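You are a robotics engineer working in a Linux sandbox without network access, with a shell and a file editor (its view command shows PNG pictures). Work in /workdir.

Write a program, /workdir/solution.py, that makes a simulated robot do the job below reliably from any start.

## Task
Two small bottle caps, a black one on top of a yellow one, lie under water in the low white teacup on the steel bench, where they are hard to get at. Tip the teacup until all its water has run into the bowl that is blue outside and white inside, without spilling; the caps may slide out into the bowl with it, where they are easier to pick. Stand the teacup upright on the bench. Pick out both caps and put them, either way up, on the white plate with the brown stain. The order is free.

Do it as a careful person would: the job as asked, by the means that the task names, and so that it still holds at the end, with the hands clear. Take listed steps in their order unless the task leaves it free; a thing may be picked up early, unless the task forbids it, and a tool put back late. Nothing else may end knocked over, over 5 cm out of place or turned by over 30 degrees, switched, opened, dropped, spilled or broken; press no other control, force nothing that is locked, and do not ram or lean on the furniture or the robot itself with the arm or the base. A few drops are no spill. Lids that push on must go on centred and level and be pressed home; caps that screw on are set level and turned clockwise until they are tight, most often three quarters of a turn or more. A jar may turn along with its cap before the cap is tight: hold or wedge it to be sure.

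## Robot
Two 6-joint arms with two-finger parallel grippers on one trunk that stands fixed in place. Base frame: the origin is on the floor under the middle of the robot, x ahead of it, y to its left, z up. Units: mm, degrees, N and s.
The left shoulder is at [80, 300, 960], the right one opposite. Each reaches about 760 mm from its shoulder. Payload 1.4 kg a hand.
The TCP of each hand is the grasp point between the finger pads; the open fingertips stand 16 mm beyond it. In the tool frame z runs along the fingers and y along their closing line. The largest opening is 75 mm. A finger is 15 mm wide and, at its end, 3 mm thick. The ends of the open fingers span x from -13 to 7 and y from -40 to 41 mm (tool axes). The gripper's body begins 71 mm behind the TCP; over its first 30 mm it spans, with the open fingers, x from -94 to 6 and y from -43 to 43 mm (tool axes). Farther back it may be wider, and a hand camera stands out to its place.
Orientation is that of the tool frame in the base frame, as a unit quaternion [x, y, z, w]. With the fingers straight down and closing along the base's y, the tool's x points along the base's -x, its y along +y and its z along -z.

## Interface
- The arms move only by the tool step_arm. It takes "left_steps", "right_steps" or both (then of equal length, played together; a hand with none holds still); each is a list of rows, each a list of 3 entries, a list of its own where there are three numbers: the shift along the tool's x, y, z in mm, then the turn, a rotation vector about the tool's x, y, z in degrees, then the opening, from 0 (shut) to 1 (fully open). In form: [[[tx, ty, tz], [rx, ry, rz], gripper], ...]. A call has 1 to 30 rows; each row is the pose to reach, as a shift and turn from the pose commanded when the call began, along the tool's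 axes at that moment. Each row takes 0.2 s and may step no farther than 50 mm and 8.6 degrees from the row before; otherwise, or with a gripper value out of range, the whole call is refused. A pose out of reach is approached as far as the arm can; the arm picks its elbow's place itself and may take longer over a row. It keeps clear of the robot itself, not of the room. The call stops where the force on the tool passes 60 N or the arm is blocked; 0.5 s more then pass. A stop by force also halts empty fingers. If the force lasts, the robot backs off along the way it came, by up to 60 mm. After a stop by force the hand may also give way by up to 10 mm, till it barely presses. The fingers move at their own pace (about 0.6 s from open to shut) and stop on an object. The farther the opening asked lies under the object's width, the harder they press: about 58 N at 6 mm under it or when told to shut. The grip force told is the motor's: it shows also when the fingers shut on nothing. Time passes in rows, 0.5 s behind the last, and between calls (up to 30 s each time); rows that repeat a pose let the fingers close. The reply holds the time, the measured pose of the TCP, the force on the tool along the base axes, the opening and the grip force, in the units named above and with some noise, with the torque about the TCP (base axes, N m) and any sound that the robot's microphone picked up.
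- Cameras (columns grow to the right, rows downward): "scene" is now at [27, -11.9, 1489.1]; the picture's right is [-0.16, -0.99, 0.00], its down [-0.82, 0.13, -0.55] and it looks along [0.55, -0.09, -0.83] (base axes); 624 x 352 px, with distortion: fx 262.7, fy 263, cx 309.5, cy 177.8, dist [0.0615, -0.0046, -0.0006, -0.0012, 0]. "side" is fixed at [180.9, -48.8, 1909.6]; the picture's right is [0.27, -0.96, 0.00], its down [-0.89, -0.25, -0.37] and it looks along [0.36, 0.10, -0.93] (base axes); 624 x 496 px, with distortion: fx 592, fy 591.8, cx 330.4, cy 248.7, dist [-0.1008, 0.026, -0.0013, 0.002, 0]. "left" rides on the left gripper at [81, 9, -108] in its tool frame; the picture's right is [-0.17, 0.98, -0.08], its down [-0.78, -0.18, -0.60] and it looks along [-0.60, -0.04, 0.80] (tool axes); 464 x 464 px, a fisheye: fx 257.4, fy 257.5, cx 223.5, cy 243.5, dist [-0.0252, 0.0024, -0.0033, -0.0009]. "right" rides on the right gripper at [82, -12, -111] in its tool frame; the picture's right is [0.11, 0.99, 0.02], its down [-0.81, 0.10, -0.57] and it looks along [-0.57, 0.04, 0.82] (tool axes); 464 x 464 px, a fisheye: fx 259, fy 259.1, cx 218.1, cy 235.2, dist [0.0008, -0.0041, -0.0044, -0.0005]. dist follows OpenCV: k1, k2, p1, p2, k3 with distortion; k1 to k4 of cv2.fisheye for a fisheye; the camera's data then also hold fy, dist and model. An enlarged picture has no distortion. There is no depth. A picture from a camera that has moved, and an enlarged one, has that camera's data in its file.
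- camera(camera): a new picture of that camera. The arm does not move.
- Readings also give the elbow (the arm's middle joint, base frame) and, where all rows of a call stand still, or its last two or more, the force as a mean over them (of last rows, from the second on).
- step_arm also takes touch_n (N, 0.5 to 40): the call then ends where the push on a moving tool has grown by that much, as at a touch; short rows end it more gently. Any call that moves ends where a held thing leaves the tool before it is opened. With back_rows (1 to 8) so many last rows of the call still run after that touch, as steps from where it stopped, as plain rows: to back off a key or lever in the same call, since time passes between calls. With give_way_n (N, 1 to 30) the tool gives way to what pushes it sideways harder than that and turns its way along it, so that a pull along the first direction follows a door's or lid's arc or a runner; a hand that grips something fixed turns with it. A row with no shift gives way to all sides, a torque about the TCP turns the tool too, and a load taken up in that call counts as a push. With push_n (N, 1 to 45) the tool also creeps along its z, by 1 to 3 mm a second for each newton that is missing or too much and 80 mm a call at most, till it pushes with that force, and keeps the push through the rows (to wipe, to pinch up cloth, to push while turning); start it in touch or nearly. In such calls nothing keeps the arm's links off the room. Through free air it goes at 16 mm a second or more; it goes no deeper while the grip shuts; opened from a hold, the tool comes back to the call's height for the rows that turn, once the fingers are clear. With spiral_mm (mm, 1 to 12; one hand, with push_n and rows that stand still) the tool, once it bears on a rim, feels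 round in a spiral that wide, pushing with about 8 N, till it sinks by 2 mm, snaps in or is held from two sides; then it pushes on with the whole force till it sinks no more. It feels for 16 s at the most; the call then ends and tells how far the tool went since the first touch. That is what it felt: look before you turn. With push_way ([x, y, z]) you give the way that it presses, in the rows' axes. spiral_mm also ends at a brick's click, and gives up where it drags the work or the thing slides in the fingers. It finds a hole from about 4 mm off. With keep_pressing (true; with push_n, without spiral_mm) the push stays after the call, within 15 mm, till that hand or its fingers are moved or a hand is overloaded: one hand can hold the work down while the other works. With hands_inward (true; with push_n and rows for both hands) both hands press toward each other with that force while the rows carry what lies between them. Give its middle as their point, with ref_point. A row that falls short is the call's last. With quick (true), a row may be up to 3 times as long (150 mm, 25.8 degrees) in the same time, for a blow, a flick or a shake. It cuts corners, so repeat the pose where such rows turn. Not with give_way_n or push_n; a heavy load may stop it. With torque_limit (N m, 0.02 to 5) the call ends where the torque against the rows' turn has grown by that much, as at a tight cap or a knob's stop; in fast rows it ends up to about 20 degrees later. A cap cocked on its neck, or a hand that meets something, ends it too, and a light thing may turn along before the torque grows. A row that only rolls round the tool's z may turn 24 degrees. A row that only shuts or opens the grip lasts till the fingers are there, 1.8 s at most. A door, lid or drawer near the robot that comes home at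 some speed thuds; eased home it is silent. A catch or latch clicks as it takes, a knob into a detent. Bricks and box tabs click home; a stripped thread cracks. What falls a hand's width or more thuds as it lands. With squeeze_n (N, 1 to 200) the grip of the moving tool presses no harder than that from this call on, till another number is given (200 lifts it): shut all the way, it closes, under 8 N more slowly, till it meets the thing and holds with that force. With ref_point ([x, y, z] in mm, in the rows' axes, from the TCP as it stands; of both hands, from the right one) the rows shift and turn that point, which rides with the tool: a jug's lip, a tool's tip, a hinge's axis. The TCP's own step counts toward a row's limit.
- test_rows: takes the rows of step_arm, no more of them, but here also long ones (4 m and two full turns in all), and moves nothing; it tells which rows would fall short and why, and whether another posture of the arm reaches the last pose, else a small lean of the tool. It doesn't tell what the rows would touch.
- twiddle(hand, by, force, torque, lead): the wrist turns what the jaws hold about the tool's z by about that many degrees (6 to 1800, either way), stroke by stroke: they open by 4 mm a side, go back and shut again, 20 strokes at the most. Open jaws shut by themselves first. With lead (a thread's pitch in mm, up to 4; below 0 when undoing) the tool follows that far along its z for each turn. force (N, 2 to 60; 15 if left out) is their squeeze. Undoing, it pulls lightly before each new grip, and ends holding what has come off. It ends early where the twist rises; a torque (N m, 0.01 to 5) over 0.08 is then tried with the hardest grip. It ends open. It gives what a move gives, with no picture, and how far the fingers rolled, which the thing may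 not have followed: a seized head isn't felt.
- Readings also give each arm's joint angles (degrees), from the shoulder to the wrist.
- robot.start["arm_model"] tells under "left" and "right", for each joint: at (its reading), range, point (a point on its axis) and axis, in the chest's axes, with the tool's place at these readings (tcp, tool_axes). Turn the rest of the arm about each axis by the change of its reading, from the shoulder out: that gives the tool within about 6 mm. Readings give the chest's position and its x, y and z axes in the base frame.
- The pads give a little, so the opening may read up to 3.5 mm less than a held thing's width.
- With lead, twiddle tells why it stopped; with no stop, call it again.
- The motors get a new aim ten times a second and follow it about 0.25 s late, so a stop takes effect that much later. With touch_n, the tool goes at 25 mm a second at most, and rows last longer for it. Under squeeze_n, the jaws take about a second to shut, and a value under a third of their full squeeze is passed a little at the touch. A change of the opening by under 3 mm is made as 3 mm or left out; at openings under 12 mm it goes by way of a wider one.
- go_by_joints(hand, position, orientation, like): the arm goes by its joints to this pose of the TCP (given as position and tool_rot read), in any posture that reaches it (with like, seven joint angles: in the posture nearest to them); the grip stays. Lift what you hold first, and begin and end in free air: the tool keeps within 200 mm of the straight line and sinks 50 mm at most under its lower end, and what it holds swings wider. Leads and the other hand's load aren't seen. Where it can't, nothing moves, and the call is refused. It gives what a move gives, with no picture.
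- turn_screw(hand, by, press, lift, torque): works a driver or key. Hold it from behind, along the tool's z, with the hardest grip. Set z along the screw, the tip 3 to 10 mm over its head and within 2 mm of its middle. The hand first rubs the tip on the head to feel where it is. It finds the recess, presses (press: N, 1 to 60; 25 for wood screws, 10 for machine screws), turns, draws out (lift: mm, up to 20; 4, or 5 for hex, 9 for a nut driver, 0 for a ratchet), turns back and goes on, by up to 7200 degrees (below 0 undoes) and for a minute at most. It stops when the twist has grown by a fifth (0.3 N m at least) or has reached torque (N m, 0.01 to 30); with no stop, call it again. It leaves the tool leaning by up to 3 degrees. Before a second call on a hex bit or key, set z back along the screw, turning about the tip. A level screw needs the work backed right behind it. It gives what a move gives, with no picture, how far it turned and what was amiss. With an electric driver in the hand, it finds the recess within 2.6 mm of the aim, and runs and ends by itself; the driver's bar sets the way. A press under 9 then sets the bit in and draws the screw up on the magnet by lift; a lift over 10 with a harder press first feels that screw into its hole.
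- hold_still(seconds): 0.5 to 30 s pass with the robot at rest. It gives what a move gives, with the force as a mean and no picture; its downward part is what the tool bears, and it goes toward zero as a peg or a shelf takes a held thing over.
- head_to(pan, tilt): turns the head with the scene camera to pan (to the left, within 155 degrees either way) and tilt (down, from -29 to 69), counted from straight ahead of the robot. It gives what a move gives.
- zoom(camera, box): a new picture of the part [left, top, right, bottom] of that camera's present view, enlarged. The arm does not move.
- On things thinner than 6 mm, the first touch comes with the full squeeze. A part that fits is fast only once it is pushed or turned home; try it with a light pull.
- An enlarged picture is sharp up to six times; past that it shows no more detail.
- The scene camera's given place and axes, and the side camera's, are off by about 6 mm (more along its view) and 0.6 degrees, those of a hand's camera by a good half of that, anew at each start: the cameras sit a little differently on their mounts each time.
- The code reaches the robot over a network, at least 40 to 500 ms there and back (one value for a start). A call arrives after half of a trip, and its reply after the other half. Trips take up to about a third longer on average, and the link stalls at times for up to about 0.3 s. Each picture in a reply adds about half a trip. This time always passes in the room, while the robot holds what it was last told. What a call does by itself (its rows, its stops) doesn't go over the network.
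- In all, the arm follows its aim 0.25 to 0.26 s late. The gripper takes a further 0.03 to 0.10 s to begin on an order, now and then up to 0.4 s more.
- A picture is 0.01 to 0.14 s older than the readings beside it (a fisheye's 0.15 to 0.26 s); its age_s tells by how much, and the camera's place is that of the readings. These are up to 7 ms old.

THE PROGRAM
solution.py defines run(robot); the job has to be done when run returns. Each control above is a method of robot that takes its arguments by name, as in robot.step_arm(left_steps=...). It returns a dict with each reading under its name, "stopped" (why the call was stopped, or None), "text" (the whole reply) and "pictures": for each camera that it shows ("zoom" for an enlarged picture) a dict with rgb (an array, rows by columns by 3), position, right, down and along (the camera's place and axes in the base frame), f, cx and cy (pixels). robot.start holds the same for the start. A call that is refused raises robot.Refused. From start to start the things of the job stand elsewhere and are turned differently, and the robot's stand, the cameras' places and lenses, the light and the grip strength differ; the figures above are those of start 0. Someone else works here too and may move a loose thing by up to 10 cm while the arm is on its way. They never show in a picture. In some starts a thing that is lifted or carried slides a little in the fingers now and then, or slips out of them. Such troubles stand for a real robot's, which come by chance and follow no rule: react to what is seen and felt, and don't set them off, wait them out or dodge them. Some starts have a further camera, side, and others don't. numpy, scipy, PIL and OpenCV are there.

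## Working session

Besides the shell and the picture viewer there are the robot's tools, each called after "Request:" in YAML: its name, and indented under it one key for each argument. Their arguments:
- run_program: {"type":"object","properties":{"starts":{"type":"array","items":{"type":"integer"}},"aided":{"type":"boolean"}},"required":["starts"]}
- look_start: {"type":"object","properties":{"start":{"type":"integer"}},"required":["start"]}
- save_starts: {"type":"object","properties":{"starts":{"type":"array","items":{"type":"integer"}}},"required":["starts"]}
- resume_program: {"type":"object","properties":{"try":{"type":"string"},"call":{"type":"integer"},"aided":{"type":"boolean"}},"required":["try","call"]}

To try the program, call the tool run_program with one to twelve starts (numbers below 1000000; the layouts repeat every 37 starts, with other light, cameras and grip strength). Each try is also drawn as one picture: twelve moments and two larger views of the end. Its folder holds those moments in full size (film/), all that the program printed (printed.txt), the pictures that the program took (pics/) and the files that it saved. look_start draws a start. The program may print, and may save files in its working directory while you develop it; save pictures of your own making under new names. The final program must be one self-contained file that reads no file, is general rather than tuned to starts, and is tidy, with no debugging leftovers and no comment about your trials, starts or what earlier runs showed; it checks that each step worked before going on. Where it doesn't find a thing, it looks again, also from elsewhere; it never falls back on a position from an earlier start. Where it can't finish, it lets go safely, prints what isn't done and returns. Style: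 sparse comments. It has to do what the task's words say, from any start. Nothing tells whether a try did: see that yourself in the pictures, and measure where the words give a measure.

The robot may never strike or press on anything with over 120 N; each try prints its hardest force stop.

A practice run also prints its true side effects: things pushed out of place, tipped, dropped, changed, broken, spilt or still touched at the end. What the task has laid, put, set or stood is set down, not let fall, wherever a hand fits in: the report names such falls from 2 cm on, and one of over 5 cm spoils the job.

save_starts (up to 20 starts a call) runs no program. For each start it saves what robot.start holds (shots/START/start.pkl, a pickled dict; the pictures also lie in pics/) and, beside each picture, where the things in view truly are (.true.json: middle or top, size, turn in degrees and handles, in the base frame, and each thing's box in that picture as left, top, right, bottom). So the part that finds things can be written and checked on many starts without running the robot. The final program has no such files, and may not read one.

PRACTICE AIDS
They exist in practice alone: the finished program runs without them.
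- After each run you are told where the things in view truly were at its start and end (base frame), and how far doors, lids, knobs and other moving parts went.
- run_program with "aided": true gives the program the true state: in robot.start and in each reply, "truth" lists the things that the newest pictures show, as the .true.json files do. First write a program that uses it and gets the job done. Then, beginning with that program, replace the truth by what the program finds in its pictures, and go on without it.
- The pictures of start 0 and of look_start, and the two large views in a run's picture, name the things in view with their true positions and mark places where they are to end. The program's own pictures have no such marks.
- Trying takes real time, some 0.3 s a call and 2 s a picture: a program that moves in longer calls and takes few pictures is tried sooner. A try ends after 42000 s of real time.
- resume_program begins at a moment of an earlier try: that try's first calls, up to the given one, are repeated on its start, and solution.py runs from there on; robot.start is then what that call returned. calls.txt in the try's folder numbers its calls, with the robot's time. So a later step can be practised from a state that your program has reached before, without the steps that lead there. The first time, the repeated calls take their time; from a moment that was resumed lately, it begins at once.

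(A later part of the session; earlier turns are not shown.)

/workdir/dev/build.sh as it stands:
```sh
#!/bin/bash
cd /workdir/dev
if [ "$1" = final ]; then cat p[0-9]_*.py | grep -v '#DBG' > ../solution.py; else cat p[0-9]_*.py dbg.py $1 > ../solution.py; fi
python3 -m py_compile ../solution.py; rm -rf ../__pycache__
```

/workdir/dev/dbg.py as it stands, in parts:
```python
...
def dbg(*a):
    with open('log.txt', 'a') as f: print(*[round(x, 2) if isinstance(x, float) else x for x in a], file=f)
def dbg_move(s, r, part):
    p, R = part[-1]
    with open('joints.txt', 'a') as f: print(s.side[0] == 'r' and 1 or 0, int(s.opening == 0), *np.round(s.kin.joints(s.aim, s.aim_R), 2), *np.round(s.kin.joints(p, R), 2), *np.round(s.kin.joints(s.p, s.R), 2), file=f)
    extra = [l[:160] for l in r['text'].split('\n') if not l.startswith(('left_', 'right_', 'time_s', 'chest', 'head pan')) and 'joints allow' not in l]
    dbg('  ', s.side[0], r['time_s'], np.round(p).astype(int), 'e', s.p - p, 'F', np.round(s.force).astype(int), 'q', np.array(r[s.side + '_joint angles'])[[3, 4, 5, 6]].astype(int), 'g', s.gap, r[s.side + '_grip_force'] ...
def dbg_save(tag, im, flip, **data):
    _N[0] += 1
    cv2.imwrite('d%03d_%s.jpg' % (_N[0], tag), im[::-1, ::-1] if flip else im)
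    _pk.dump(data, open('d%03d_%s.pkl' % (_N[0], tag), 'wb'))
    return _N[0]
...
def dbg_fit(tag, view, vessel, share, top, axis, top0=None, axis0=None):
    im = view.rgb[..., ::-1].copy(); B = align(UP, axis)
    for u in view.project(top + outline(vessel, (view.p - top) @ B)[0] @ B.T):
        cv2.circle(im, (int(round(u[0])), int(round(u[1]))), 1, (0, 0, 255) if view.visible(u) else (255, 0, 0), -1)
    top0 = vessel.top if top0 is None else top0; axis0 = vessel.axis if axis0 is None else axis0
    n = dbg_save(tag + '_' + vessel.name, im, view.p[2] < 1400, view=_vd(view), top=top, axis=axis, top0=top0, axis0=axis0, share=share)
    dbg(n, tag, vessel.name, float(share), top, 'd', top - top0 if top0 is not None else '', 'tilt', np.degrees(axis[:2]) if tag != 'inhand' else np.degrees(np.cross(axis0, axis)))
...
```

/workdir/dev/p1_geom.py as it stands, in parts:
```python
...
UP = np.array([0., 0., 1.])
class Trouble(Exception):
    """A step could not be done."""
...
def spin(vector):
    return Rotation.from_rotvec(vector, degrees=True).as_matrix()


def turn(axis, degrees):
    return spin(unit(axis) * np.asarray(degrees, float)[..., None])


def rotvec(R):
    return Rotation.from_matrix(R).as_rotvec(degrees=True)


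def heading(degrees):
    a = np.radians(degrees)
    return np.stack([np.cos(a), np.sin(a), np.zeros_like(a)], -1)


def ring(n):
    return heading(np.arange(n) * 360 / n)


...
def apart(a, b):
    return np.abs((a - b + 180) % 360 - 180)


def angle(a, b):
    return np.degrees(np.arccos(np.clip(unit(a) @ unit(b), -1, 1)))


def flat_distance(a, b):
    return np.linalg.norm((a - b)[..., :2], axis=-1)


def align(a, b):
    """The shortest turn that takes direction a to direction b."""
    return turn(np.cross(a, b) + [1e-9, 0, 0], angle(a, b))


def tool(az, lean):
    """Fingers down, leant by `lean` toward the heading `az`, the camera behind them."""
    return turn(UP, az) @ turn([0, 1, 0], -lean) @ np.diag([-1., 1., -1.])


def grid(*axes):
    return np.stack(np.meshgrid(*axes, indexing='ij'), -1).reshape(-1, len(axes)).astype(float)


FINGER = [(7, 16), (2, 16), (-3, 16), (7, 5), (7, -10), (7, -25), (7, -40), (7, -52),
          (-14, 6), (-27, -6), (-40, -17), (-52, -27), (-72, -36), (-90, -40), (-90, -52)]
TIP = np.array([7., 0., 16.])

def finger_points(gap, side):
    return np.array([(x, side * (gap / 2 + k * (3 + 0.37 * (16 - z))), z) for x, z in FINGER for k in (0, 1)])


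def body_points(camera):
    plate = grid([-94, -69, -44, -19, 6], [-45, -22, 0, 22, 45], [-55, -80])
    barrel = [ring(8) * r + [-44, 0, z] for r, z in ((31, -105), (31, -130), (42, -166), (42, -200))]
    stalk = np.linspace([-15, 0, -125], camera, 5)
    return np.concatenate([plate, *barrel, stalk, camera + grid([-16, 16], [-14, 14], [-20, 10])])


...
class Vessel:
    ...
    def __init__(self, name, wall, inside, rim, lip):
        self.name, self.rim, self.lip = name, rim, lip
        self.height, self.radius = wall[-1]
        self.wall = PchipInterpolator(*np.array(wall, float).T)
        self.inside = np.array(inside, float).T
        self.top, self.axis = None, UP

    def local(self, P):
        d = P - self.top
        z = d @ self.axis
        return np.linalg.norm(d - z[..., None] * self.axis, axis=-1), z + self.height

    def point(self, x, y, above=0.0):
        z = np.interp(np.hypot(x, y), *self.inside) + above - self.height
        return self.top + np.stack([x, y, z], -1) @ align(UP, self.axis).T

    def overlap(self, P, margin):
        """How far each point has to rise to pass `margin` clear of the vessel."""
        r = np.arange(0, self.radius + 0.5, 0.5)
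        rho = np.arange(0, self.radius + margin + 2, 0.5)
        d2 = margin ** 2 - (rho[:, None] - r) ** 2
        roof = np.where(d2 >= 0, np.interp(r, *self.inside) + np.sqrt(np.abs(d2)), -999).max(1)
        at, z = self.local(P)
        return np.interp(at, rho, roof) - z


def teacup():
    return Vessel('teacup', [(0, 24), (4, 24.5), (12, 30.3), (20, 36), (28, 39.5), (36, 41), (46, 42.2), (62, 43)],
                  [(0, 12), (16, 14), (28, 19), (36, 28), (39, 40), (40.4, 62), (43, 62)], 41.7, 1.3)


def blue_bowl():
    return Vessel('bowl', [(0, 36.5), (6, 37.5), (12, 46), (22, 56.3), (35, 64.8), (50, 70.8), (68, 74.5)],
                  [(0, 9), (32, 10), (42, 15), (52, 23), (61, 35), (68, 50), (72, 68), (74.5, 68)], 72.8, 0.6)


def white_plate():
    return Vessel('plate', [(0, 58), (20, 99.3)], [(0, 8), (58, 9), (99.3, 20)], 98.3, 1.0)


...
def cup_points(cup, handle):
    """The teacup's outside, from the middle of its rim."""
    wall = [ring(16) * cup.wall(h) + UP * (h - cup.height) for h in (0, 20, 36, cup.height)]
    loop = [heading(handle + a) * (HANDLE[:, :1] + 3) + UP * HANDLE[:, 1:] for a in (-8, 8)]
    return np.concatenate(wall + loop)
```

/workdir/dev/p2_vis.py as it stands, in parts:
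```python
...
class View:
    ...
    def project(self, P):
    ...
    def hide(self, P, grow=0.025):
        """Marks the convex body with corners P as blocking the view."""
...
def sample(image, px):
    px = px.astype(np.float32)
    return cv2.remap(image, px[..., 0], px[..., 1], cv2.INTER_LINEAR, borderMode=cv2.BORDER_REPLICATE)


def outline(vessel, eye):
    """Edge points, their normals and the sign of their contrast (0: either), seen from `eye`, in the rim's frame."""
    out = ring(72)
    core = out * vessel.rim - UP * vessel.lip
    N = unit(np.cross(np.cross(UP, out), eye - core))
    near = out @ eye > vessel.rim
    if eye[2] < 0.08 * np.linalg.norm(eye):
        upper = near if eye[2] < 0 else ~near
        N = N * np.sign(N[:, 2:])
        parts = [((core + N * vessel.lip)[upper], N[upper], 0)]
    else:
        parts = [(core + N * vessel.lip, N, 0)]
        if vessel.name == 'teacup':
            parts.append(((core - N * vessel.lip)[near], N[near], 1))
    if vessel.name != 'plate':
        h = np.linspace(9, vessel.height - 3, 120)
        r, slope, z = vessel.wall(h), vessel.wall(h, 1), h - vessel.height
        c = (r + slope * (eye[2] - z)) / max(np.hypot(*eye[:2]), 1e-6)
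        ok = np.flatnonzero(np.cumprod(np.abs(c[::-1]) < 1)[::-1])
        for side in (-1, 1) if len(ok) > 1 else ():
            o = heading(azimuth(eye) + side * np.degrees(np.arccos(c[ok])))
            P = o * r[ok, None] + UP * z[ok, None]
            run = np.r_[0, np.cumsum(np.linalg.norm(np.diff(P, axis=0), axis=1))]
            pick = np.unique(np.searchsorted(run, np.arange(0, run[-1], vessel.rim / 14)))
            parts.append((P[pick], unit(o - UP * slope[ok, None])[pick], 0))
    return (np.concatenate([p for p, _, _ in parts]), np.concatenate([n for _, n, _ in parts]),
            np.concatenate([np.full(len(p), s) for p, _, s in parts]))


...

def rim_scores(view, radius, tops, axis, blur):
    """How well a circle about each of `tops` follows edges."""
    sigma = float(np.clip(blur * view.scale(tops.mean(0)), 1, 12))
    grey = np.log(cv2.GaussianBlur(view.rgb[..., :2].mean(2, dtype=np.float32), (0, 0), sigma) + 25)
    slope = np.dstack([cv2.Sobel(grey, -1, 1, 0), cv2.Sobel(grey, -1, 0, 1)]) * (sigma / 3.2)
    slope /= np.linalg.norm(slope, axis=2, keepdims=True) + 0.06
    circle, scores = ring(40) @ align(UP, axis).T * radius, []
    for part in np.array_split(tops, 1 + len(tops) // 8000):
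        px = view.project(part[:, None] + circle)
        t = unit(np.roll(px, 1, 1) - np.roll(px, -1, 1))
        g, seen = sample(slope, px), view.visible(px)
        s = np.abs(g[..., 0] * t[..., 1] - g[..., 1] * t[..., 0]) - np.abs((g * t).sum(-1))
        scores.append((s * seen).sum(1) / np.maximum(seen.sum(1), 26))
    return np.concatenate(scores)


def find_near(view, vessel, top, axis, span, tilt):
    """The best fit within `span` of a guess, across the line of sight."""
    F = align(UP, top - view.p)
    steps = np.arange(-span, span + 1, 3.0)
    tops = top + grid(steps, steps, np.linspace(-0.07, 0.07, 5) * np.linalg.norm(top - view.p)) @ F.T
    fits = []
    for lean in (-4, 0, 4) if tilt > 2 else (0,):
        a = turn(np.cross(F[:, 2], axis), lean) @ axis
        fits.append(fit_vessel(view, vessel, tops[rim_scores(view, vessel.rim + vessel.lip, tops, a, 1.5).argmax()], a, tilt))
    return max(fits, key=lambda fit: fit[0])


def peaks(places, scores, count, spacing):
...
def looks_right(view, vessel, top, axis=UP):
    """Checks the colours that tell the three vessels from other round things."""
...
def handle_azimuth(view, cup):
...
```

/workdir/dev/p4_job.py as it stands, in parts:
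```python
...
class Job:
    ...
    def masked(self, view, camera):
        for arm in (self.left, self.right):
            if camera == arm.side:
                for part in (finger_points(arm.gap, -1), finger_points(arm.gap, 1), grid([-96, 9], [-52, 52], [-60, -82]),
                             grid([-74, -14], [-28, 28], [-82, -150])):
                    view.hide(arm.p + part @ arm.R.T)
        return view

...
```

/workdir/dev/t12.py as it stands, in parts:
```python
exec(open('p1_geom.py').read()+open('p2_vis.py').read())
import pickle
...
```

View /tmp/a.png

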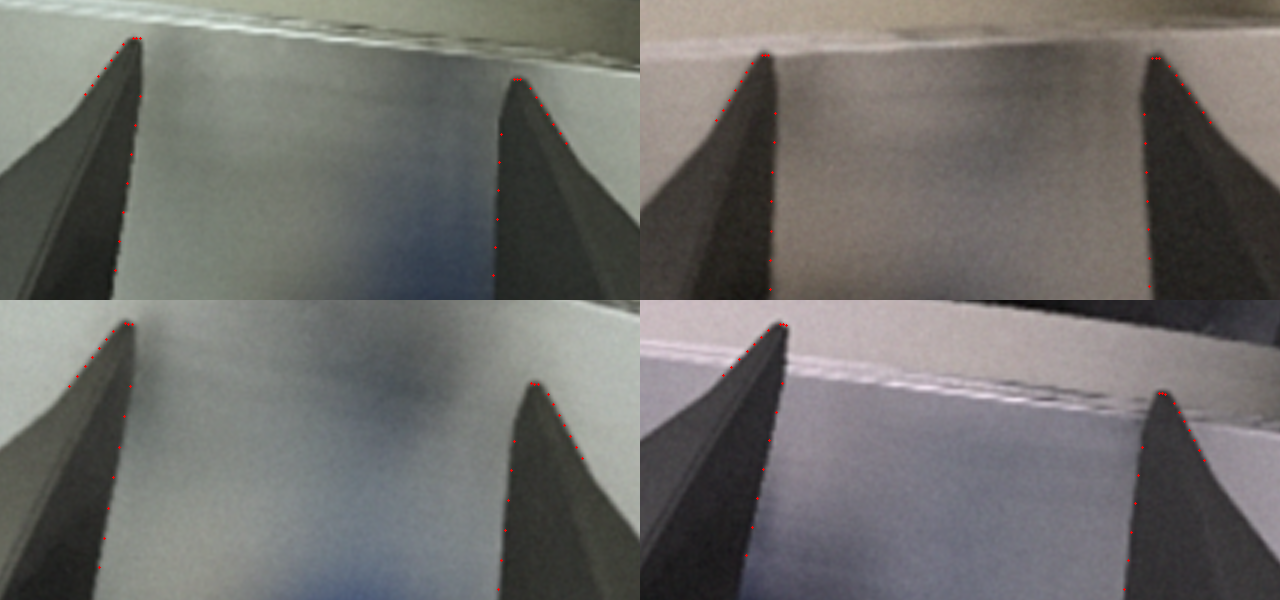

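```bash
cd /workdir/dev; mkdir -p old1; cp p*.py dbg.py old1/; cat > p3_arm.py <<'E'
# ---------------------------------------------------------------- arms

class Kinematics:
    """Forward and closed-form inverse kinematics from the robot's arm model."""

    def __init__(self, model, chest):
        used = [j for j, axis in enumerate(model['axis']) if any(axis)]
        self.at, self.range, self.axes = (np.array(model[k], float)[used] for k in ('at', 'range', 'axis'))
        self.points = P = np.array(model['point'], float)[used] + chest
        self.tcp = np.array(model['tcp']) + chest
        self.R = spin(rotvec(np.array(model['tool_axes'], float).T))
        A = self.axes
        wrist = P[5] + A[5] * ((P[4] - P[5]) @ A[5])
        self.wrist = self.R.T @ (wrist - self.tcp)
        self.hub = np.array([P[0, 0], P[0, 1], P[1, 2]])
        self.lengths = np.linalg.norm(np.diff([self.hub, P[1], P[2], P[3], wrist], axis=0), axis=1)
        self.sign = np.sign([A[0, 2], 1, 1, 1, A[4] @ np.cross(wrist - P[3], A[1]), A[5] @ self.R[:, 2]])
        self.zero = np.zeros(6)
        self.zero = self.at - self.joints(self.tcp, self.R)

    def joints(self, p, R):
        l0, l1, l2, l3 = self.lengths
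        w = p + R @ self.wrist - self.hub
        a1 = np.arctan2(w[..., 1], w[..., 0])
        out = heading(np.degrees(a1))
        x, y, z = np.moveaxis(np.einsum('...i,...ij->...j', np.cross(UP, out), R), -1, 0)
        pitch = np.arctan2(-R[..., 2, 2], (R[..., :, 2] * out).sum(-1))
        r = (w * out).sum(-1) - l0 - l3 * np.cos(pitch)
        h = -w[..., 2] - l3 * np.sin(pitch)
        c = (r * r + h * h - l1 * l1 - l2 * l2) / (2 * l1 * l2)
        a3 = np.arccos(np.clip(c, -1, 1)) - np.maximum(c - 1, 0)
        a2 = np.arctan2(h, r) - np.arctan2(l2 * np.sin(a3), l1 + l2 * np.cos(a3))
        q = np.stack([a1, a2, a3, pitch - a2 - a3, np.arcsin(np.clip(z, -1, 1)), np.arctan2(x, y)], -1)
        return self.zero + self.sign * np.degrees(q)

    def pose(self, q):
        p, R = self.tcp, self.R
        for j in range(5, -1, -1):
            M = turn(self.axes[j], q[..., j] - self.at[j])
            p, R = self.points[j] + (M @ (p - self.points[j])[..., None])[..., 0], M @ R
        return p, R


def spaced(poses, speed, spin_rate):
    """Rows along a chain of poses, easing in and out, at no more than these mm and degrees a row."""
    P = np.array([p for p, _ in poses])
    turns = np.array([rotvec(b @ a.T) for (_, a), (_, b) in zip(poses, poses[1:])])
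    cost = np.maximum(np.linalg.norm(np.diff(P, axis=0), axis=1) / speed, np.linalg.norm(turns, axis=1) / spin_rate)
    run = np.r_[0, np.cumsum(cost + 1e-6)]
    n = int(np.ceil(run[-1])) + 2
    pace = np.minimum(np.minimum(np.arange(1, n + 1), np.arange(n, 0, -1)), 3)
    rows = []
    for s in np.interp(np.cumsum(pace) / pace.sum() * run[-1], run, np.arange(len(run))):
        i = min(int(s), len(turns) - 1)
        rows.append((P[i] + (P[i + 1] - P[i]) * (s - i), spin(turns[i] * (s - i)) @ poses[i][1]))
    return rows


class Arm:
    """An arm whose poses are corrected for the joints' offsets and whose commands run ahead of their friction."""

    def __init__(self, robot, side):
        self.robot, self.side = robot, side
        self.kin = Kinematics(robot.start['arm_model'][side], np.array(robot.start['chest position'], float))
        self.offsets, self.origin, self.sightings = np.zeros(6), np.zeros(3), []
        self.mount, self.mount_fit = np.zeros(3), 0.45
        self.lag = np.array([[-0.2, -0.6, -0.55, -0.4, -0.3, -0.2], [0.2, 0.6, 0.45, 0.0, 0.25, 0.35]])
        self.read(robot.start)
        self.sent = self.reading
        self.opening = float(np.clip(self.gap, 0, 75))
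        self.camera = self.R.T @ (robot.start['pictures'][side]['position'] - self.p)
        self.view(robot.start['pictures'][side])

    def read(self, reply):
        self.reading = (np.array(reply[self.side + '_position'], float), Rotation.from_quat(reply[self.side + '_tool_rot']).as_matrix())
        self.q = self.kin.joints(*self.reading)
        self.p, self.R = self.pose(self.q)
        self.gap, self.squeeze = reply[self.side + '_finger_gap'], reply[self.side + '_grip_force']

    def pose(self, q):
        p, R = self.kin.pose(q + self.offsets)
        return p + self.origin, R

    def joints(self, p, R):
        return self.kin.joints(p - self.origin, R) - self.offsets

    def margin(self, p, R):
        """Degrees left to the nearest joint end; a nearly straight elbow or wrist counts as an end."""
        q, (low, high) = self.joints(p, R), self.kin.range.T
        return np.minimum(q - low - [0, 0, 14, 0, 9, 0], high - q - [0, 0, 0, 0, 9, 0]).min(-1)

    def azimuth(self, p):
        return azimuth(p - self.kin.hub)

    def shape(self, gap):
        return np.concatenate([finger_points(gap, -1), finger_points(gap, 1), body_points(self.camera)])

    def view(self, picture):
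        """A picture of this hand's camera, set at its corrected place, with the gripper masked."""
        view, (p, R) = View(picture), self.reading
        view.p, view.R = self.p + self.R @ R.T @ (view.p - p), self.R @ R.T @ view.R
        if view.fisheye and self.gap > 60 and self.mount_fit < 0.8:
            fit, shift = finger_shift(view, self.p, self.R, self.gap)
            dbg('mount', self.side, float(fit), shift)  #DBG
            if fit > self.mount_fit:
                self.mount, self.mount_fit = -shift, fit
        view.p = view.p + self.R @ self.mount
        for part in (finger_points(self.gap, -1), finger_points(self.gap, 1), grid([-96, 9], [-52, 52], [-60, -82]),
                     grid([-74, -14], [-28, 28], [-82, -150])):
            view.hide(self.p + part @ self.R.T)
        return view

    def calibrate(self, top, axis, surveyed):
        """Fits the joints' offsets so that all vessels seen so far stand upright at their surveyed places; gives `top` corrected."""
        self.sightings.append((self.q, self.R.T @ (top - self.p), self.R.T @ axis, surveyed))
        q, tops, axes, places = map(np.array, zip(*self.sightings))

        def misfit(x):
            p, R = self.kin.pose(q + x[:6])
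            off = p + x[6:] + (R @ tops[..., None])[..., 0] - places
            tilt = np.degrees((R @ axes[..., None])[:, :2, 0])
            return np.r_[off.ravel() / 3.5, tilt.ravel() / 1.2, x / [1.2, 1.2, 1.2, 2, 2.5, 2.5, 8, 8, 8]]

        x = least_squares(misfit, np.r_[self.offsets, self.origin], loss='soft_l1', f_scale=1.5).x
        self.offsets, self.origin = x[:6], x[6:]
        self.p, self.R = self.pose(self.q)
        dbg('     cal', x, 'res', self.p + self.R @ tops[-1] - surveyed, np.degrees(self.R @ axes[-1])[:2])  #DBG
        return self.p + self.R @ tops[-1]

    def play(self, commands, **options):
        """Sends commanded poses as one call; false if the arm was stopped or fell short."""
        p0, R0 = self.sent
        rows = [[(R0.T @ (p - p0)).tolist(), rotvec(R0.T @ R).tolist(), self.opening / 75] for p, R in commands]
        reply = self.robot.step_arm(**{self.side + '_steps': rows}, **options)
        self.read(reply)
        self.last = reply  #DBG
        whole = not reply['stopped'] and 'out of reach' not in reply['text']
        self.sent = commands[-1] if whole else self.reading
        return whole

    def follow(self, poses, speed=30, spin_rate=6, touching=False):
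        """Moves through the poses; unless they end in touch with something, learns how far each joint lags."""
        rows = spaced([(self.p, self.R)] + list(poses), speed, spin_rate)
        lead, goal, each = self.kin.joints(*self.sent) - self.q, self.q, np.arange(6)
        rising, moved, commands = np.zeros(6, int), np.zeros(6, bool), []
        for row in rows + rows[-1:]:
            q = self.joints(*row)
            going = np.abs(q - goal) > 0.08
            rising, goal, moved = np.where(going, q > goal, rising), np.where(going, q, goal), moved | going
            lead = lead + moved * np.clip(self.lag[rising, each] - lead, -0.6, 0.6)
            commands.append(self.kin.pose(q + lead))
        whole = all(self.play(commands[i:i + 30]) for i in range(0, len(commands), 30))
        if whole and not touching:
            self.lag[rising, each] = np.clip(self.lag[rising, each] + 0.7 * moved * (q - self.q), -2.5, 2.5)
        dbg_move(self, *rows[-1])  #DBG
        return whole

    def move(self, p, R, speed=12, touching=False):
        return self.follow([(p, R)], speed, 4, touching)

    def arc(self, start, end):
        """Poses on the way that the joints take when they all turn evenly."""
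        a, b = self.joints(*start), self.joints(*end)
        return list(zip(*self.pose(np.linspace(a, b, 3 + int(np.abs(a - b).max() / 4))[1:-1]))) + [end]

    def wait(self, rows, **options):
        return self.play([self.sent] * rows, **options)

    def grip(self, opening, rows=4, squeeze=200):
        self.opening = float(opening)
        self.wait(rows, squeeze_n=squeeze)
        dbg_move(self, self.p, self.R)  #DBG


E
python3 - <<'E'
import re
s=open('p1_geom.py').read()
s=s.replace('''FINGER = [(7, 16), (2, 16), (-3, 16), (7, 5), (7, -10), (7, -25), (7, -40), (7, -52),
          (-14, 6), (-27, -6), (-40, -17), (-52, -27), (-72, -36), (-90, -40), (-90, -52)]
TIP = np.array([7., 0., 16.])''','''FINGER = [(4, 16), (-3, 16), (6, 5), (7, -10), (7, -25), (7, -40), (7, -52),
          (-14, 6), (-27, -6), (-40, -17), (-52, -27), (-72, -36), (-90, -40), (-90, -52)]
TIP = np.array([4., 0., 16.])''')
s=s.replace("k * (3 + 0.37 * (16 - z)), z)","k * np.interp(z, [-52, -10, 16], [28, 8, 3.3]), z)")
s=s.replace('''        self.top, self.axis = None, UP

    def local(self, P):
        d = P - self.top
        z = d @ self.axis
        return np.linalg.norm(d - z[..., None] * self.axis, axis=-1), z + self.height

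    def point(self, x, y, above=0.0):
        z = np.interp(np.hypot(x, y), *self.inside) + above - self.height
        return self.top + np.stack([x, y, z], -1) @ align(UP, self.axis).T
''','''        self.top = self.surveyed = None

    def level(self, P):
        """The height of the inner face under each point."""
        return self.top[2] - self.height + np.interp(flat_distance(P, self.top), *self.inside)
''')
s=s.replace('''        at, z = self.local(P)
        return np.interp(at, rho, roof) - z''','''        return self.top[2] - self.height + np.interp(flat_distance(P, self.top), rho, roof) - P[..., 2]''')
open('p1_geom.py','w').write(s)
s=open('p2_vis.py').read()
s=s.replace('''def outline(vessel, eye):''','''def finger_shift(view, p, R, gap):
    """How well the fingers' outline is seen, and how far it lies off its place in the tool's axes."""
    edge = ([(4, 3.3 + 0.17 * d, 16 - d, 0, 1, 0) for d in range(3, 24, 3)]
            + [(-3 - 1.1 * d, 0.05 * d, 16 - d, 0, -1, 0) for d in range(4, 32, 4)]
            + [(4, y, 16, 0.85, 0, 0.5) for y in (1, 1.6, 2.3)])
    edge = np.array(edge) + [0, gap / 2, 0, 0, 0, 0]
    P, N = np.split(np.concatenate([edge, edge * [1, -1, 1, 1, -1, 1]]), 2, 1)
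    grey, F, best = np.log(view.soft.mean(2) + 25), align(UP, R.T @ (p - view.p)), np.zeros(3)
    for step in (1, 0.25):
        s = np.arange(-8, 9) * step
        shifts = best + grid(s, s, 2 * s) @ F.T
        outside, inside = (sample(grey, view.project(p + (shifts[:, None] + P + k * N) @ R.T)) for k in (0.6, -0.6))
        fits = np.tanh((outside - inside) / 0.3).mean(1)
        best = shifts[fits.argmax()]
    return fits.max(), best


def outline(vessel, eye):''')
s=s.replace('''def rim_scores(view, radius, tops, axis, blur):''','''def rim_scores(view, radius, tops, blur, axis=UP):''')
s=s.replace('def find_near(view, vessel, top, axis, span, tilt):','def find_near(view, vessel, top, span, tilt):')
s=s.replace("a = turn(np.cross(F[:, 2], axis), lean) @ axis","a = turn(np.cross(F[:, 2], UP), lean) @ UP").replace("tops, a, 1.5)","tops, 1.5, a)")
open('p2_vis.py','w').write(s)
E
cat > t13.py <<'E'
exec(open('p1_geom.py').read()+open('p2_vis.py').read()+open('p3_arm.py').read())
import pickle
np.set_printoptions(suppress=True, linewidth=200, precision=2)
for s in range(0,40,5):
    d=pickle.load(open(f'/workdir/shots/{s}/start.pkl','rb'))
    K=Kinematics(d['arm_model']['right'],np.array(d['chest position']))
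    q=np.random.uniform([-40,0,30,-80,20,-110],[60,70,130,80,160,110],(200,6))
    p,R=K.pose(q); p2,R2=K.pose(K.joints(p,R))
    print(s,np.abs(p-p2).max(0),np.abs(rotvec(R2@R.transpose(0,2,1))).max())
E
python3 t13.py; cat ../runs/010_start0/pics/027_right.json | head -c 900; sed -n 1,3p ../runs/010_start0/calls.txt
```

```text
0 [0.06 0.05 0.05] 0.006174528716590256
5 [0.03 0.03 0.01] 0.009078854011828811
10 [0.09 0.05 0.06] 0.0051016619871993045
15 [0.04 0.05 0.01] 0.014300680607378106
20 [0.08 0.09 0.08] 0.006998379669997506
25 [0.1  0.09 0.09] 0.009525390966858198
30 [0.13 0.11 0.12] 0.009239738775049838
35 [0.05 0.04 0.04] 0.003839586018617846
1 0.1 s camera
2 0.3 s camera
3 4.1 s step_armcat: ../runs/010_start0/pics/027_right.json: No such file or directory
```

```bash
cd /workdir/dev; cat > p4_job.py <<'E'
# ---------------------------------------------------------------- the job

class Job:
    def __init__(self, robot):
        self.robot = robot
        self.arm, self.idle = Arm(robot, 'right'), Arm(robot, 'left')
        self.cup, self.bowl, self.plate = self.vessels = teacup(), blue_bowl(), white_plate()
        self.bench = self.handle = None
        self.held = None

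    # ------------------------------------------------------------ looking

    def picture(self, camera):
        picture = self.robot.camera(camera=camera)['pictures'][camera]
        return View(picture) if camera == 'scene' else self.arm.view(picture)

    def zoom(self, camera, whole, middle, radius):
        """An enlarged picture of a ball, cut from the view `whole`."""
        px = whole.project(middle + ring(12) @ align(UP, middle - whole.p).T * radius)
        low = np.clip(px.min(0), 0, [whole.w - 24, whole.h - 24])
        high = np.clip(px.max(0), low + 22, [whole.w - 1, whole.h - 1])
        picture = self.robot.zoom(camera=camera, box=[int(v) for v in (*low, *high)])['pictures']['zoom']
        return View(picture) if camera == 'scene' else self.arm.view(picture)

    def survey(self, vessels):
        """Finds vessels with the head camera, the arms out of its way."""
        for arm in (self.arm, self.idle):
            self.park(arm)
        missing = list(vessels)
        for pan, tilt in ((-8, 52), (-28, 50), (14, 50), (-8, 42)):
            self.robot.head_to(pan=pan, tilt=tilt)
            whole = self.picture('scene')
            box = [int(whole.w * 0.19), int(whole.h * 0.19), int(whole.w * 0.81), int(whole.h * 0.81)]
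            wide = View(self.robot.zoom(camera='scene', box=box)['pictures']['zoom'])
            missing = [v for v in missing if not self.spot(v, whole, wide)]
            if not missing:
                return
        raise Trouble('the %s is not to be seen' % missing[0].name)

    def spot(self, vessel, whole, wide):
        found = []
        for level in self.arm.kin.hub[2] - np.arange(50, 180, 20) if self.bench is None else [self.bench]:
            tops = grid(np.arange(270, 840, 4), np.arange(-580, 440, 4), [level + vessel.height])
            found += peaks(tops, rim_scores(wide, vessel.radius, tops, 2), 4, 30)
        found = [top for score, top in sorted(found, key=lambda f: -f[0]) if score > 0.3 and looks_right(wide, vessel, top)]
        for top in found[:3]:
            view = self.zoom('scene', whole, top - UP * vessel.height / 3, vessel.radius + 40)
            share, top, _ = find_near(view, vessel, top, 9, 0.6)
            dbg_fit('spot', view, vessel, share, top, UP)  #DBG
            if share > 0.58 and looks_right(view, vessel, top):
                if self.bench is None:
                    self.bench = top[2] - vessel.height
                vessel.top = vessel.surveyed = view.p + (top - view.p) * (self.bench + vessel.height - view.p[2]) / (top - view.p)[2]
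                if vessel is self.cup:
                    self.handle = handle_azimuth(view, vessel)
                return True
        return False

    def sight(self, vessel, span=33):
        """Measures a vessel with the hand's camera, which shares the errors of the arm's readings."""
        arm = self.arm
        whole = self.picture(arm.side)
        view = self.zoom(arm.side, whole, vessel.top - UP * vessel.height / 3, vessel.radius + 45) if vessel is self.cup else whole
        if self.held is not None:
            view.hide(arm.p + (self.held[0] + cup_points(self.cup, self.handle) @ self.held[1].T) @ arm.R.T)
        share, top, axis = find_near(view, vessel, vessel.top, span, 4)
        dbg_fit('sight', view, vessel, share, top, axis)  #DBG
        if share < 0.58 or angle(axis, UP) > 11 or not looks_right(view, vessel, top, axis):
            return False
        vessel.top = arm.calibrate(top, axis, vessel.surveyed)
        return True

    def look_into(self, vessel):
        """Brings the hand's camera as nearly over the vessel as the arm allows."""
        arm = self.arm
        az = arm.azimuth(vessel.top)
        back, high, lean = grid(np.arange(0, 301, 15), np.arange(130, 251, 15), np.arange(0, 56, 5)).T
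        R = tool(az, lean)
        eye = vessel.top - heading(az) * back[:, None] + UP * high[:, None]
        p = eye - R @ arm.camera
        slant = np.degrees(np.arctan2(back, high))
        cost = slant + 0.1 * high + np.maximum(np.abs(slant - lean - 25) - 12, 0) + 0.1 * np.abs(lean - 20) + 999 * (arm.margin(p, R) < 4)
        k = (cost + 999 * (self.overlap(p[:, None] + arm.shape(75) @ R.transpose(0, 2, 1), 30) > 0)).argmin()
        return self.travel(p[k], R[k])

    # ------------------------------------------------------------ moving about

    def overlap(self, P, margin, but=()):
        """How far a set of points has to rise to be clear of the bench and the vessels."""
        need = self.bench + margin - P[..., 2]
        for vessel in self.vessels:
            if vessel.top is not None and vessel not in but and not (vessel is self.cup and self.held is not None):
                need = np.maximum(need, vessel.overlap(P, margin))
        return need.max(-1)

    def raised(self, arm, p, R, z):
        """The pose lifted to height z, leant outward as far as the wrist needs."""
        p = np.array([p[0], p[1], max(p[2], z)])
        out = heading(arm.azimuth(p))
        options = [(p - out * back, turn(np.cross(out, UP), lean) @ R) for back in (0, 25, 50, 90) for lean in (0, 4, 8, 12, 16, 20, 25, -8, -16)]
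        return next((pose for pose in options if arm.margin(*pose) > 3), max(options, key=lambda pose: arm.margin(*pose)))

    def travel(self, p, R, speed=33):
        """Goes to a pose over the top of whatever stands between."""
        arm = self.arm
        shape = arm.shape(max(arm.gap, arm.opening))
        for z in self.bench + np.arange(30, 230, 15):
            a, b = self.raised(arm, arm.p, arm.R, z), self.raised(arm, p, R, z)
            way = [a] + arm.arc(a, b)
            if self.overlap(np.array([q + shape @ Q.T for q, Q in way]), 28).max() <= 0:
                break
        return arm.follow(way + [(p, R)], speed)

    def park(self, arm):
        az = 52 * np.sign(arm.kin.hub[1])
        pose = (arm.kin.hub + heading(az) * 280 + UP * 80, tool(az, 15))
        for _ in range(2):
            if np.linalg.norm(arm.p - pose[0]) > 40:
                high = self.raised(arm, arm.p, arm.R, arm.kin.hub[2] + 55)
                arm.follow([high] + arm.arc(high, pose), 33)

    # ------------------------------------------------------------ the teacup

    def rim_grasp(self, az, side, lean, ahead=5, deep=24, roll=6):
        """The pose that pinches the teacup's wall, on its left (side 1) or right as seen along the heading `az`."""
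        R = turn(heading(az), -roll * side) @ tool(az, lean)
        tip = self.cup.top + heading(az + 90 * side) * (self.cup.rim - 3) + heading(az) * ahead - UP * deep
        return tip - R @ TIP, R

    def choose_rim_grasp(self):
        arm, options = self.arm, []
        straight = arm.azimuth(self.cup.top)
        for side, off, lean in grid([1, -1], np.arange(-60, 61, 5), [52, 46, 40]):
            az = straight + off
            p, R = self.rim_grasp(az, side, lean)
            free = min(arm.margin(p + UP * h, R) for h in (0, 110))
            if free > 6 and apart(az + 90 * side, self.handle) > 65 and self.overlap(p + arm.shape(36) @ R.T, 12, [self.cup]) < 0:
                over_handle = max(0, 55 - apart(az - 50 * side, self.handle))
                options.append((abs(off - 5 * side) + 3 * (52 - lean) + 2 * over_handle + 30 * (side < 0), (az, side, lean)))
        if not options:
            raise Trouble('the teacup cannot be reached')
        return min(options)[1]

E
python3 - <<'E'
s=open('dbg.py').read()
a=s.index('def dbg_move'); b=s.index('def dbg_save')
s=s[:a]+'''def dbg_move(s, p, R):
    r = s.last
    extra = [l[:160] for l in r['text'].split('\\n') if not l.startswith(('left_', 'right_', 'time_s', 'chest', 'head pan')) and 'joints allow' not in l]
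    dbg('  ', s.side[0], r['time_s'], np.round(p).astype(int), 'e', s.p - p, 'r%.1f' % np.linalg.norm(rotvec(R @ s.R.T)), 'F', np.round(r[s.side + '_ft_force']).astype(int), 'q', s.q[2:].astype(int), 'g', s.gap, r[s.side + '_grip_force'], extra or '')
'''+s[b:]
s=s.replace("axis0 = vessel.axis if","axis0 = UP if")
s+='''def dbg_truth(job, camera='right'):
    return {t['name']: t for t in job.robot.camera(camera=camera).get('truth', [])}
'''
open('dbg.py','w').write(s)
E
cat > exp.py <<'E'
def run(robot):
    job = Job(robot)
    job.survey([job.plate, job.bowl, job.cup])
    arm=job.arm; cup=job.cup
    def state(tag):
        c=dbg_truth(job)['used teacup']
        dbg('TRUE',tag,c['centre'],'tilt',c['tilt'],'yaw',c['yaw'],'in tool',arm.R.T@(c['centre']-arm.p),'gap',arm.gap,arm.squeeze)
    for v in (job.bowl,job.plate,job.cup):
        job.look_into(v); job.sight(v)
    for lean,ahead,deep,roll in ((52,5,24,6),(52,9,28,8),(44,3,28,8),(52,1,20,4)):
        az,side,_=job.choose_rim_grasp()
        g=lambda: job.rim_grasp(az,side,lean,ahead,deep,roll)
        p,R=g(); arm.opening=32
        job.travel(p+UP*65,R)
        if not job.sight(cup): return
        p,R=g()
        arm.follow([(p+UP*35,R),(p,R)],9)
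        dbg('TRUE ----',lean,ahead,deep,roll,'e',arm.p-p)
        state('open')
        arm.grip(0,5); state('shut')
        p,R=arm.p,arm.R
        arm.move(p+UP*22,R,16); state('up')
        arm.wait(10); state('up')
        arm.move(p-UP*2,R,5,True)
        arm.grip(30); state('down')
        arm.move(p+UP*85,R)
E
./build.sh exp.py
```

```text
(no output)
```

Request:
run_program:
  starts: [0,5,11]
  aided: true

```text
start 0: the program ran to its end; ended at 98 s after 75 calls; force stops 0; side effects: none; picture: runs/013_start0/film.png
truly, at the start (base frame, mm): used teacup middle [533.0, -52.0, 882.0], turned -84.0 degrees; used bowl middle [540.0, -223.0, 885.0], turned 98.0 degrees; steel bench top top [694.0, 401.0, 851.0], turned -84.0 degrees; drink bottle cap middle [531.0, -40.0, 877.0], turned -84.0 degrees; used plate middle [471.0, 267.0, 861.0], turned -48.0 degrees; steel bench drawer middle [526.0, 382.0, 709.0], slid to 0.0 (shut 0.0, open 605.0); used paper cup middle [599.0, 400.0, 880.0], turned -110.0 degrees; used teaspoon middle [472.0, 684.0, 858.0], turned -89.0 degrees; used fork middle [394.0, 730.0, 862.0], turned -84.0 degrees
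truly, at the end (base frame, mm): used teacup middle [519.0, -51.0, 882.0], turned -109.0 degrees; used bowl middle [540.0, -223.0, 885.0], turned 98.0 degrees; steel bench top top [694.0, 401.0, 851.0], turned -84.0 degrees; drink bottle cap middle [515.0, -31.0, 875.0], turned -128.0 degrees; used plate middle [471.0, 267.0, 861.0], turned -48.0 degrees; used fork middle [394.0, 730.0, 862.0], turned -84.0 degrees; used teaspoon middle [472.0, 684.0, 858.0], turned -89.0 degrees; used paper cup middle [599.0, 400.0, 880.0], turned -110.0 degrees; dish brush middle [322.0, 923.0, 871.0], turned -84.0 degrees; bread crumb middle [584.0, 691.0, 854.0], turned 70.0 degrees; water bottle middle [640.0, 661.0, 958.0], turned 115.0 degrees
truly, parts that move: steel bench drawer slides from 0 (shut) to 605 (open) mm: 0 at the start, 0 to 0 on the way, 0 at the end

start 5: the program ran to its end; ended at 129 s after 75 calls; force stops 0; side effects: none; picture: runs/013_start5/film.png
truly, at the start (base frame, mm): used teacup middle [467.0, -50.0, 877.0], turned -94.0 degrees; used bowl middle [382.0, -286.0, 880.0], turned -63.0 degrees; steel bench top top [708.0, 366.0, 846.0], turned -94.0 degrees; drink bottle cap middle [468.0, -38.0, 872.0], turned -94.0 degrees; used plate middle [489.0, 180.0, 856.0], turned 73.0 degrees; steel bench drawer middle [538.0, 378.0, 705.0], slid to 0.0 (shut 0.0, open 605.0); used paper cup middle [635.0, 483.0, 875.0], turned -108.0 degrees; dish rack middle [842.0, -214.0, 912.0], turned -94.0 degrees; used fork middle [472.0, 744.0, 857.0], turned -94.0 degrees
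truly, at the end (base frame, mm): used teacup middle [458.0, -51.0, 877.0], turned -120.0 degrees; used bowl middle [382.0, -286.0, 880.0], turned -63.0 degrees; steel bench top top [708.0, 366.0, 846.0], turned -94.0 degrees; drink bottle cap middle [452.0, -46.0, 872.0], turned -125.0 degrees; used plate middle [489.0, 180.0, 856.0], turned 73.0 degrees; used fork middle [472.0, 744.0, 857.0], turned -94.0 degrees; used paper cup middle [635.0, 483.0, 875.0], turned -108.0 degrees
truly, parts that move: steel bench drawer slides from 0 (shut) to 605 (open) mm: 0 at the start, 0 to 0 on the way, 0 at the end

start 11: the program ran to its end; ended at 107 s after 75 calls; force stops 0; side effects: none; picture: runs/013_start11/film.png
truly, at the start (base frame, mm): used teacup middle [503.0, -181.0, 885.0], turned -90.0 degrees; used bowl middle [468.0, -413.0, 888.0], turned 164.0 degrees; steel bench top top [713.0, 251.0, 854.0], turned -90.0 degrees; drink bottle cap middle [503.0, -169.0, 880.0], turned -90.0 degrees; used plate middle [558.0, 9.0, 864.0], turned -41.0 degrees; steel bench drawer middle [544.0, 251.0, 713.0], slid to 0.0 (shut 0.0, open 605.0); used paper cup middle [650.0, 342.0, 884.0], turned -99.0 degrees; used fork middle [452.0, 611.0, 865.0], turned -90.0 degrees; used teaspoon middle [538.0, 588.0, 862.0], turned -110.0 degrees; bread crumb middle [640.0, 611.0, 858.0], turned -24.0 degrees; bread crumb middle [630.0, 633.0, 857.0], turned -55.0 degrees; bread crumb middle [683.0, 615.0, 858.0], turned 68.0 degrees; bread crumb middle [644.0, 661.0, 858.0], turned 37.0 degrees; pump bottle of dish soap middle [802.0, 471.0, 923.0], turned -90.0 degrees
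truly, at the end (base frame, mm): used teacup middle [512.0, -176.0, 885.0], turned -89.0 degrees; used bowl middle [468.0, -413.0, 888.0], turned 164.0 degrees; steel bench top top [713.0, 251.0, 854.0], turned -90.0 degrees; drink bottle cap middle [507.0, -167.0, 880.0], turned -90.0 degrees; used plate middle [558.0, 9.0, 864.0], turned -41.0 degrees; used fork middle [452.0, 611.0, 865.0], turned -90.0 degrees; used teaspoon middle [538.0, 588.0, 862.0], turned -110.0 degrees; dish brush middle [402.0, 811.0, 874.0], turned -90.0 degrees; dish rack middle [861.0, -338.0, 914.0], turned -99.0 degrees
truly, parts that move: steel bench drawer slides from 0 (shut) to 605 (open) mm: 0 at the start, 0 to 0 on the way, 0 at the end
```

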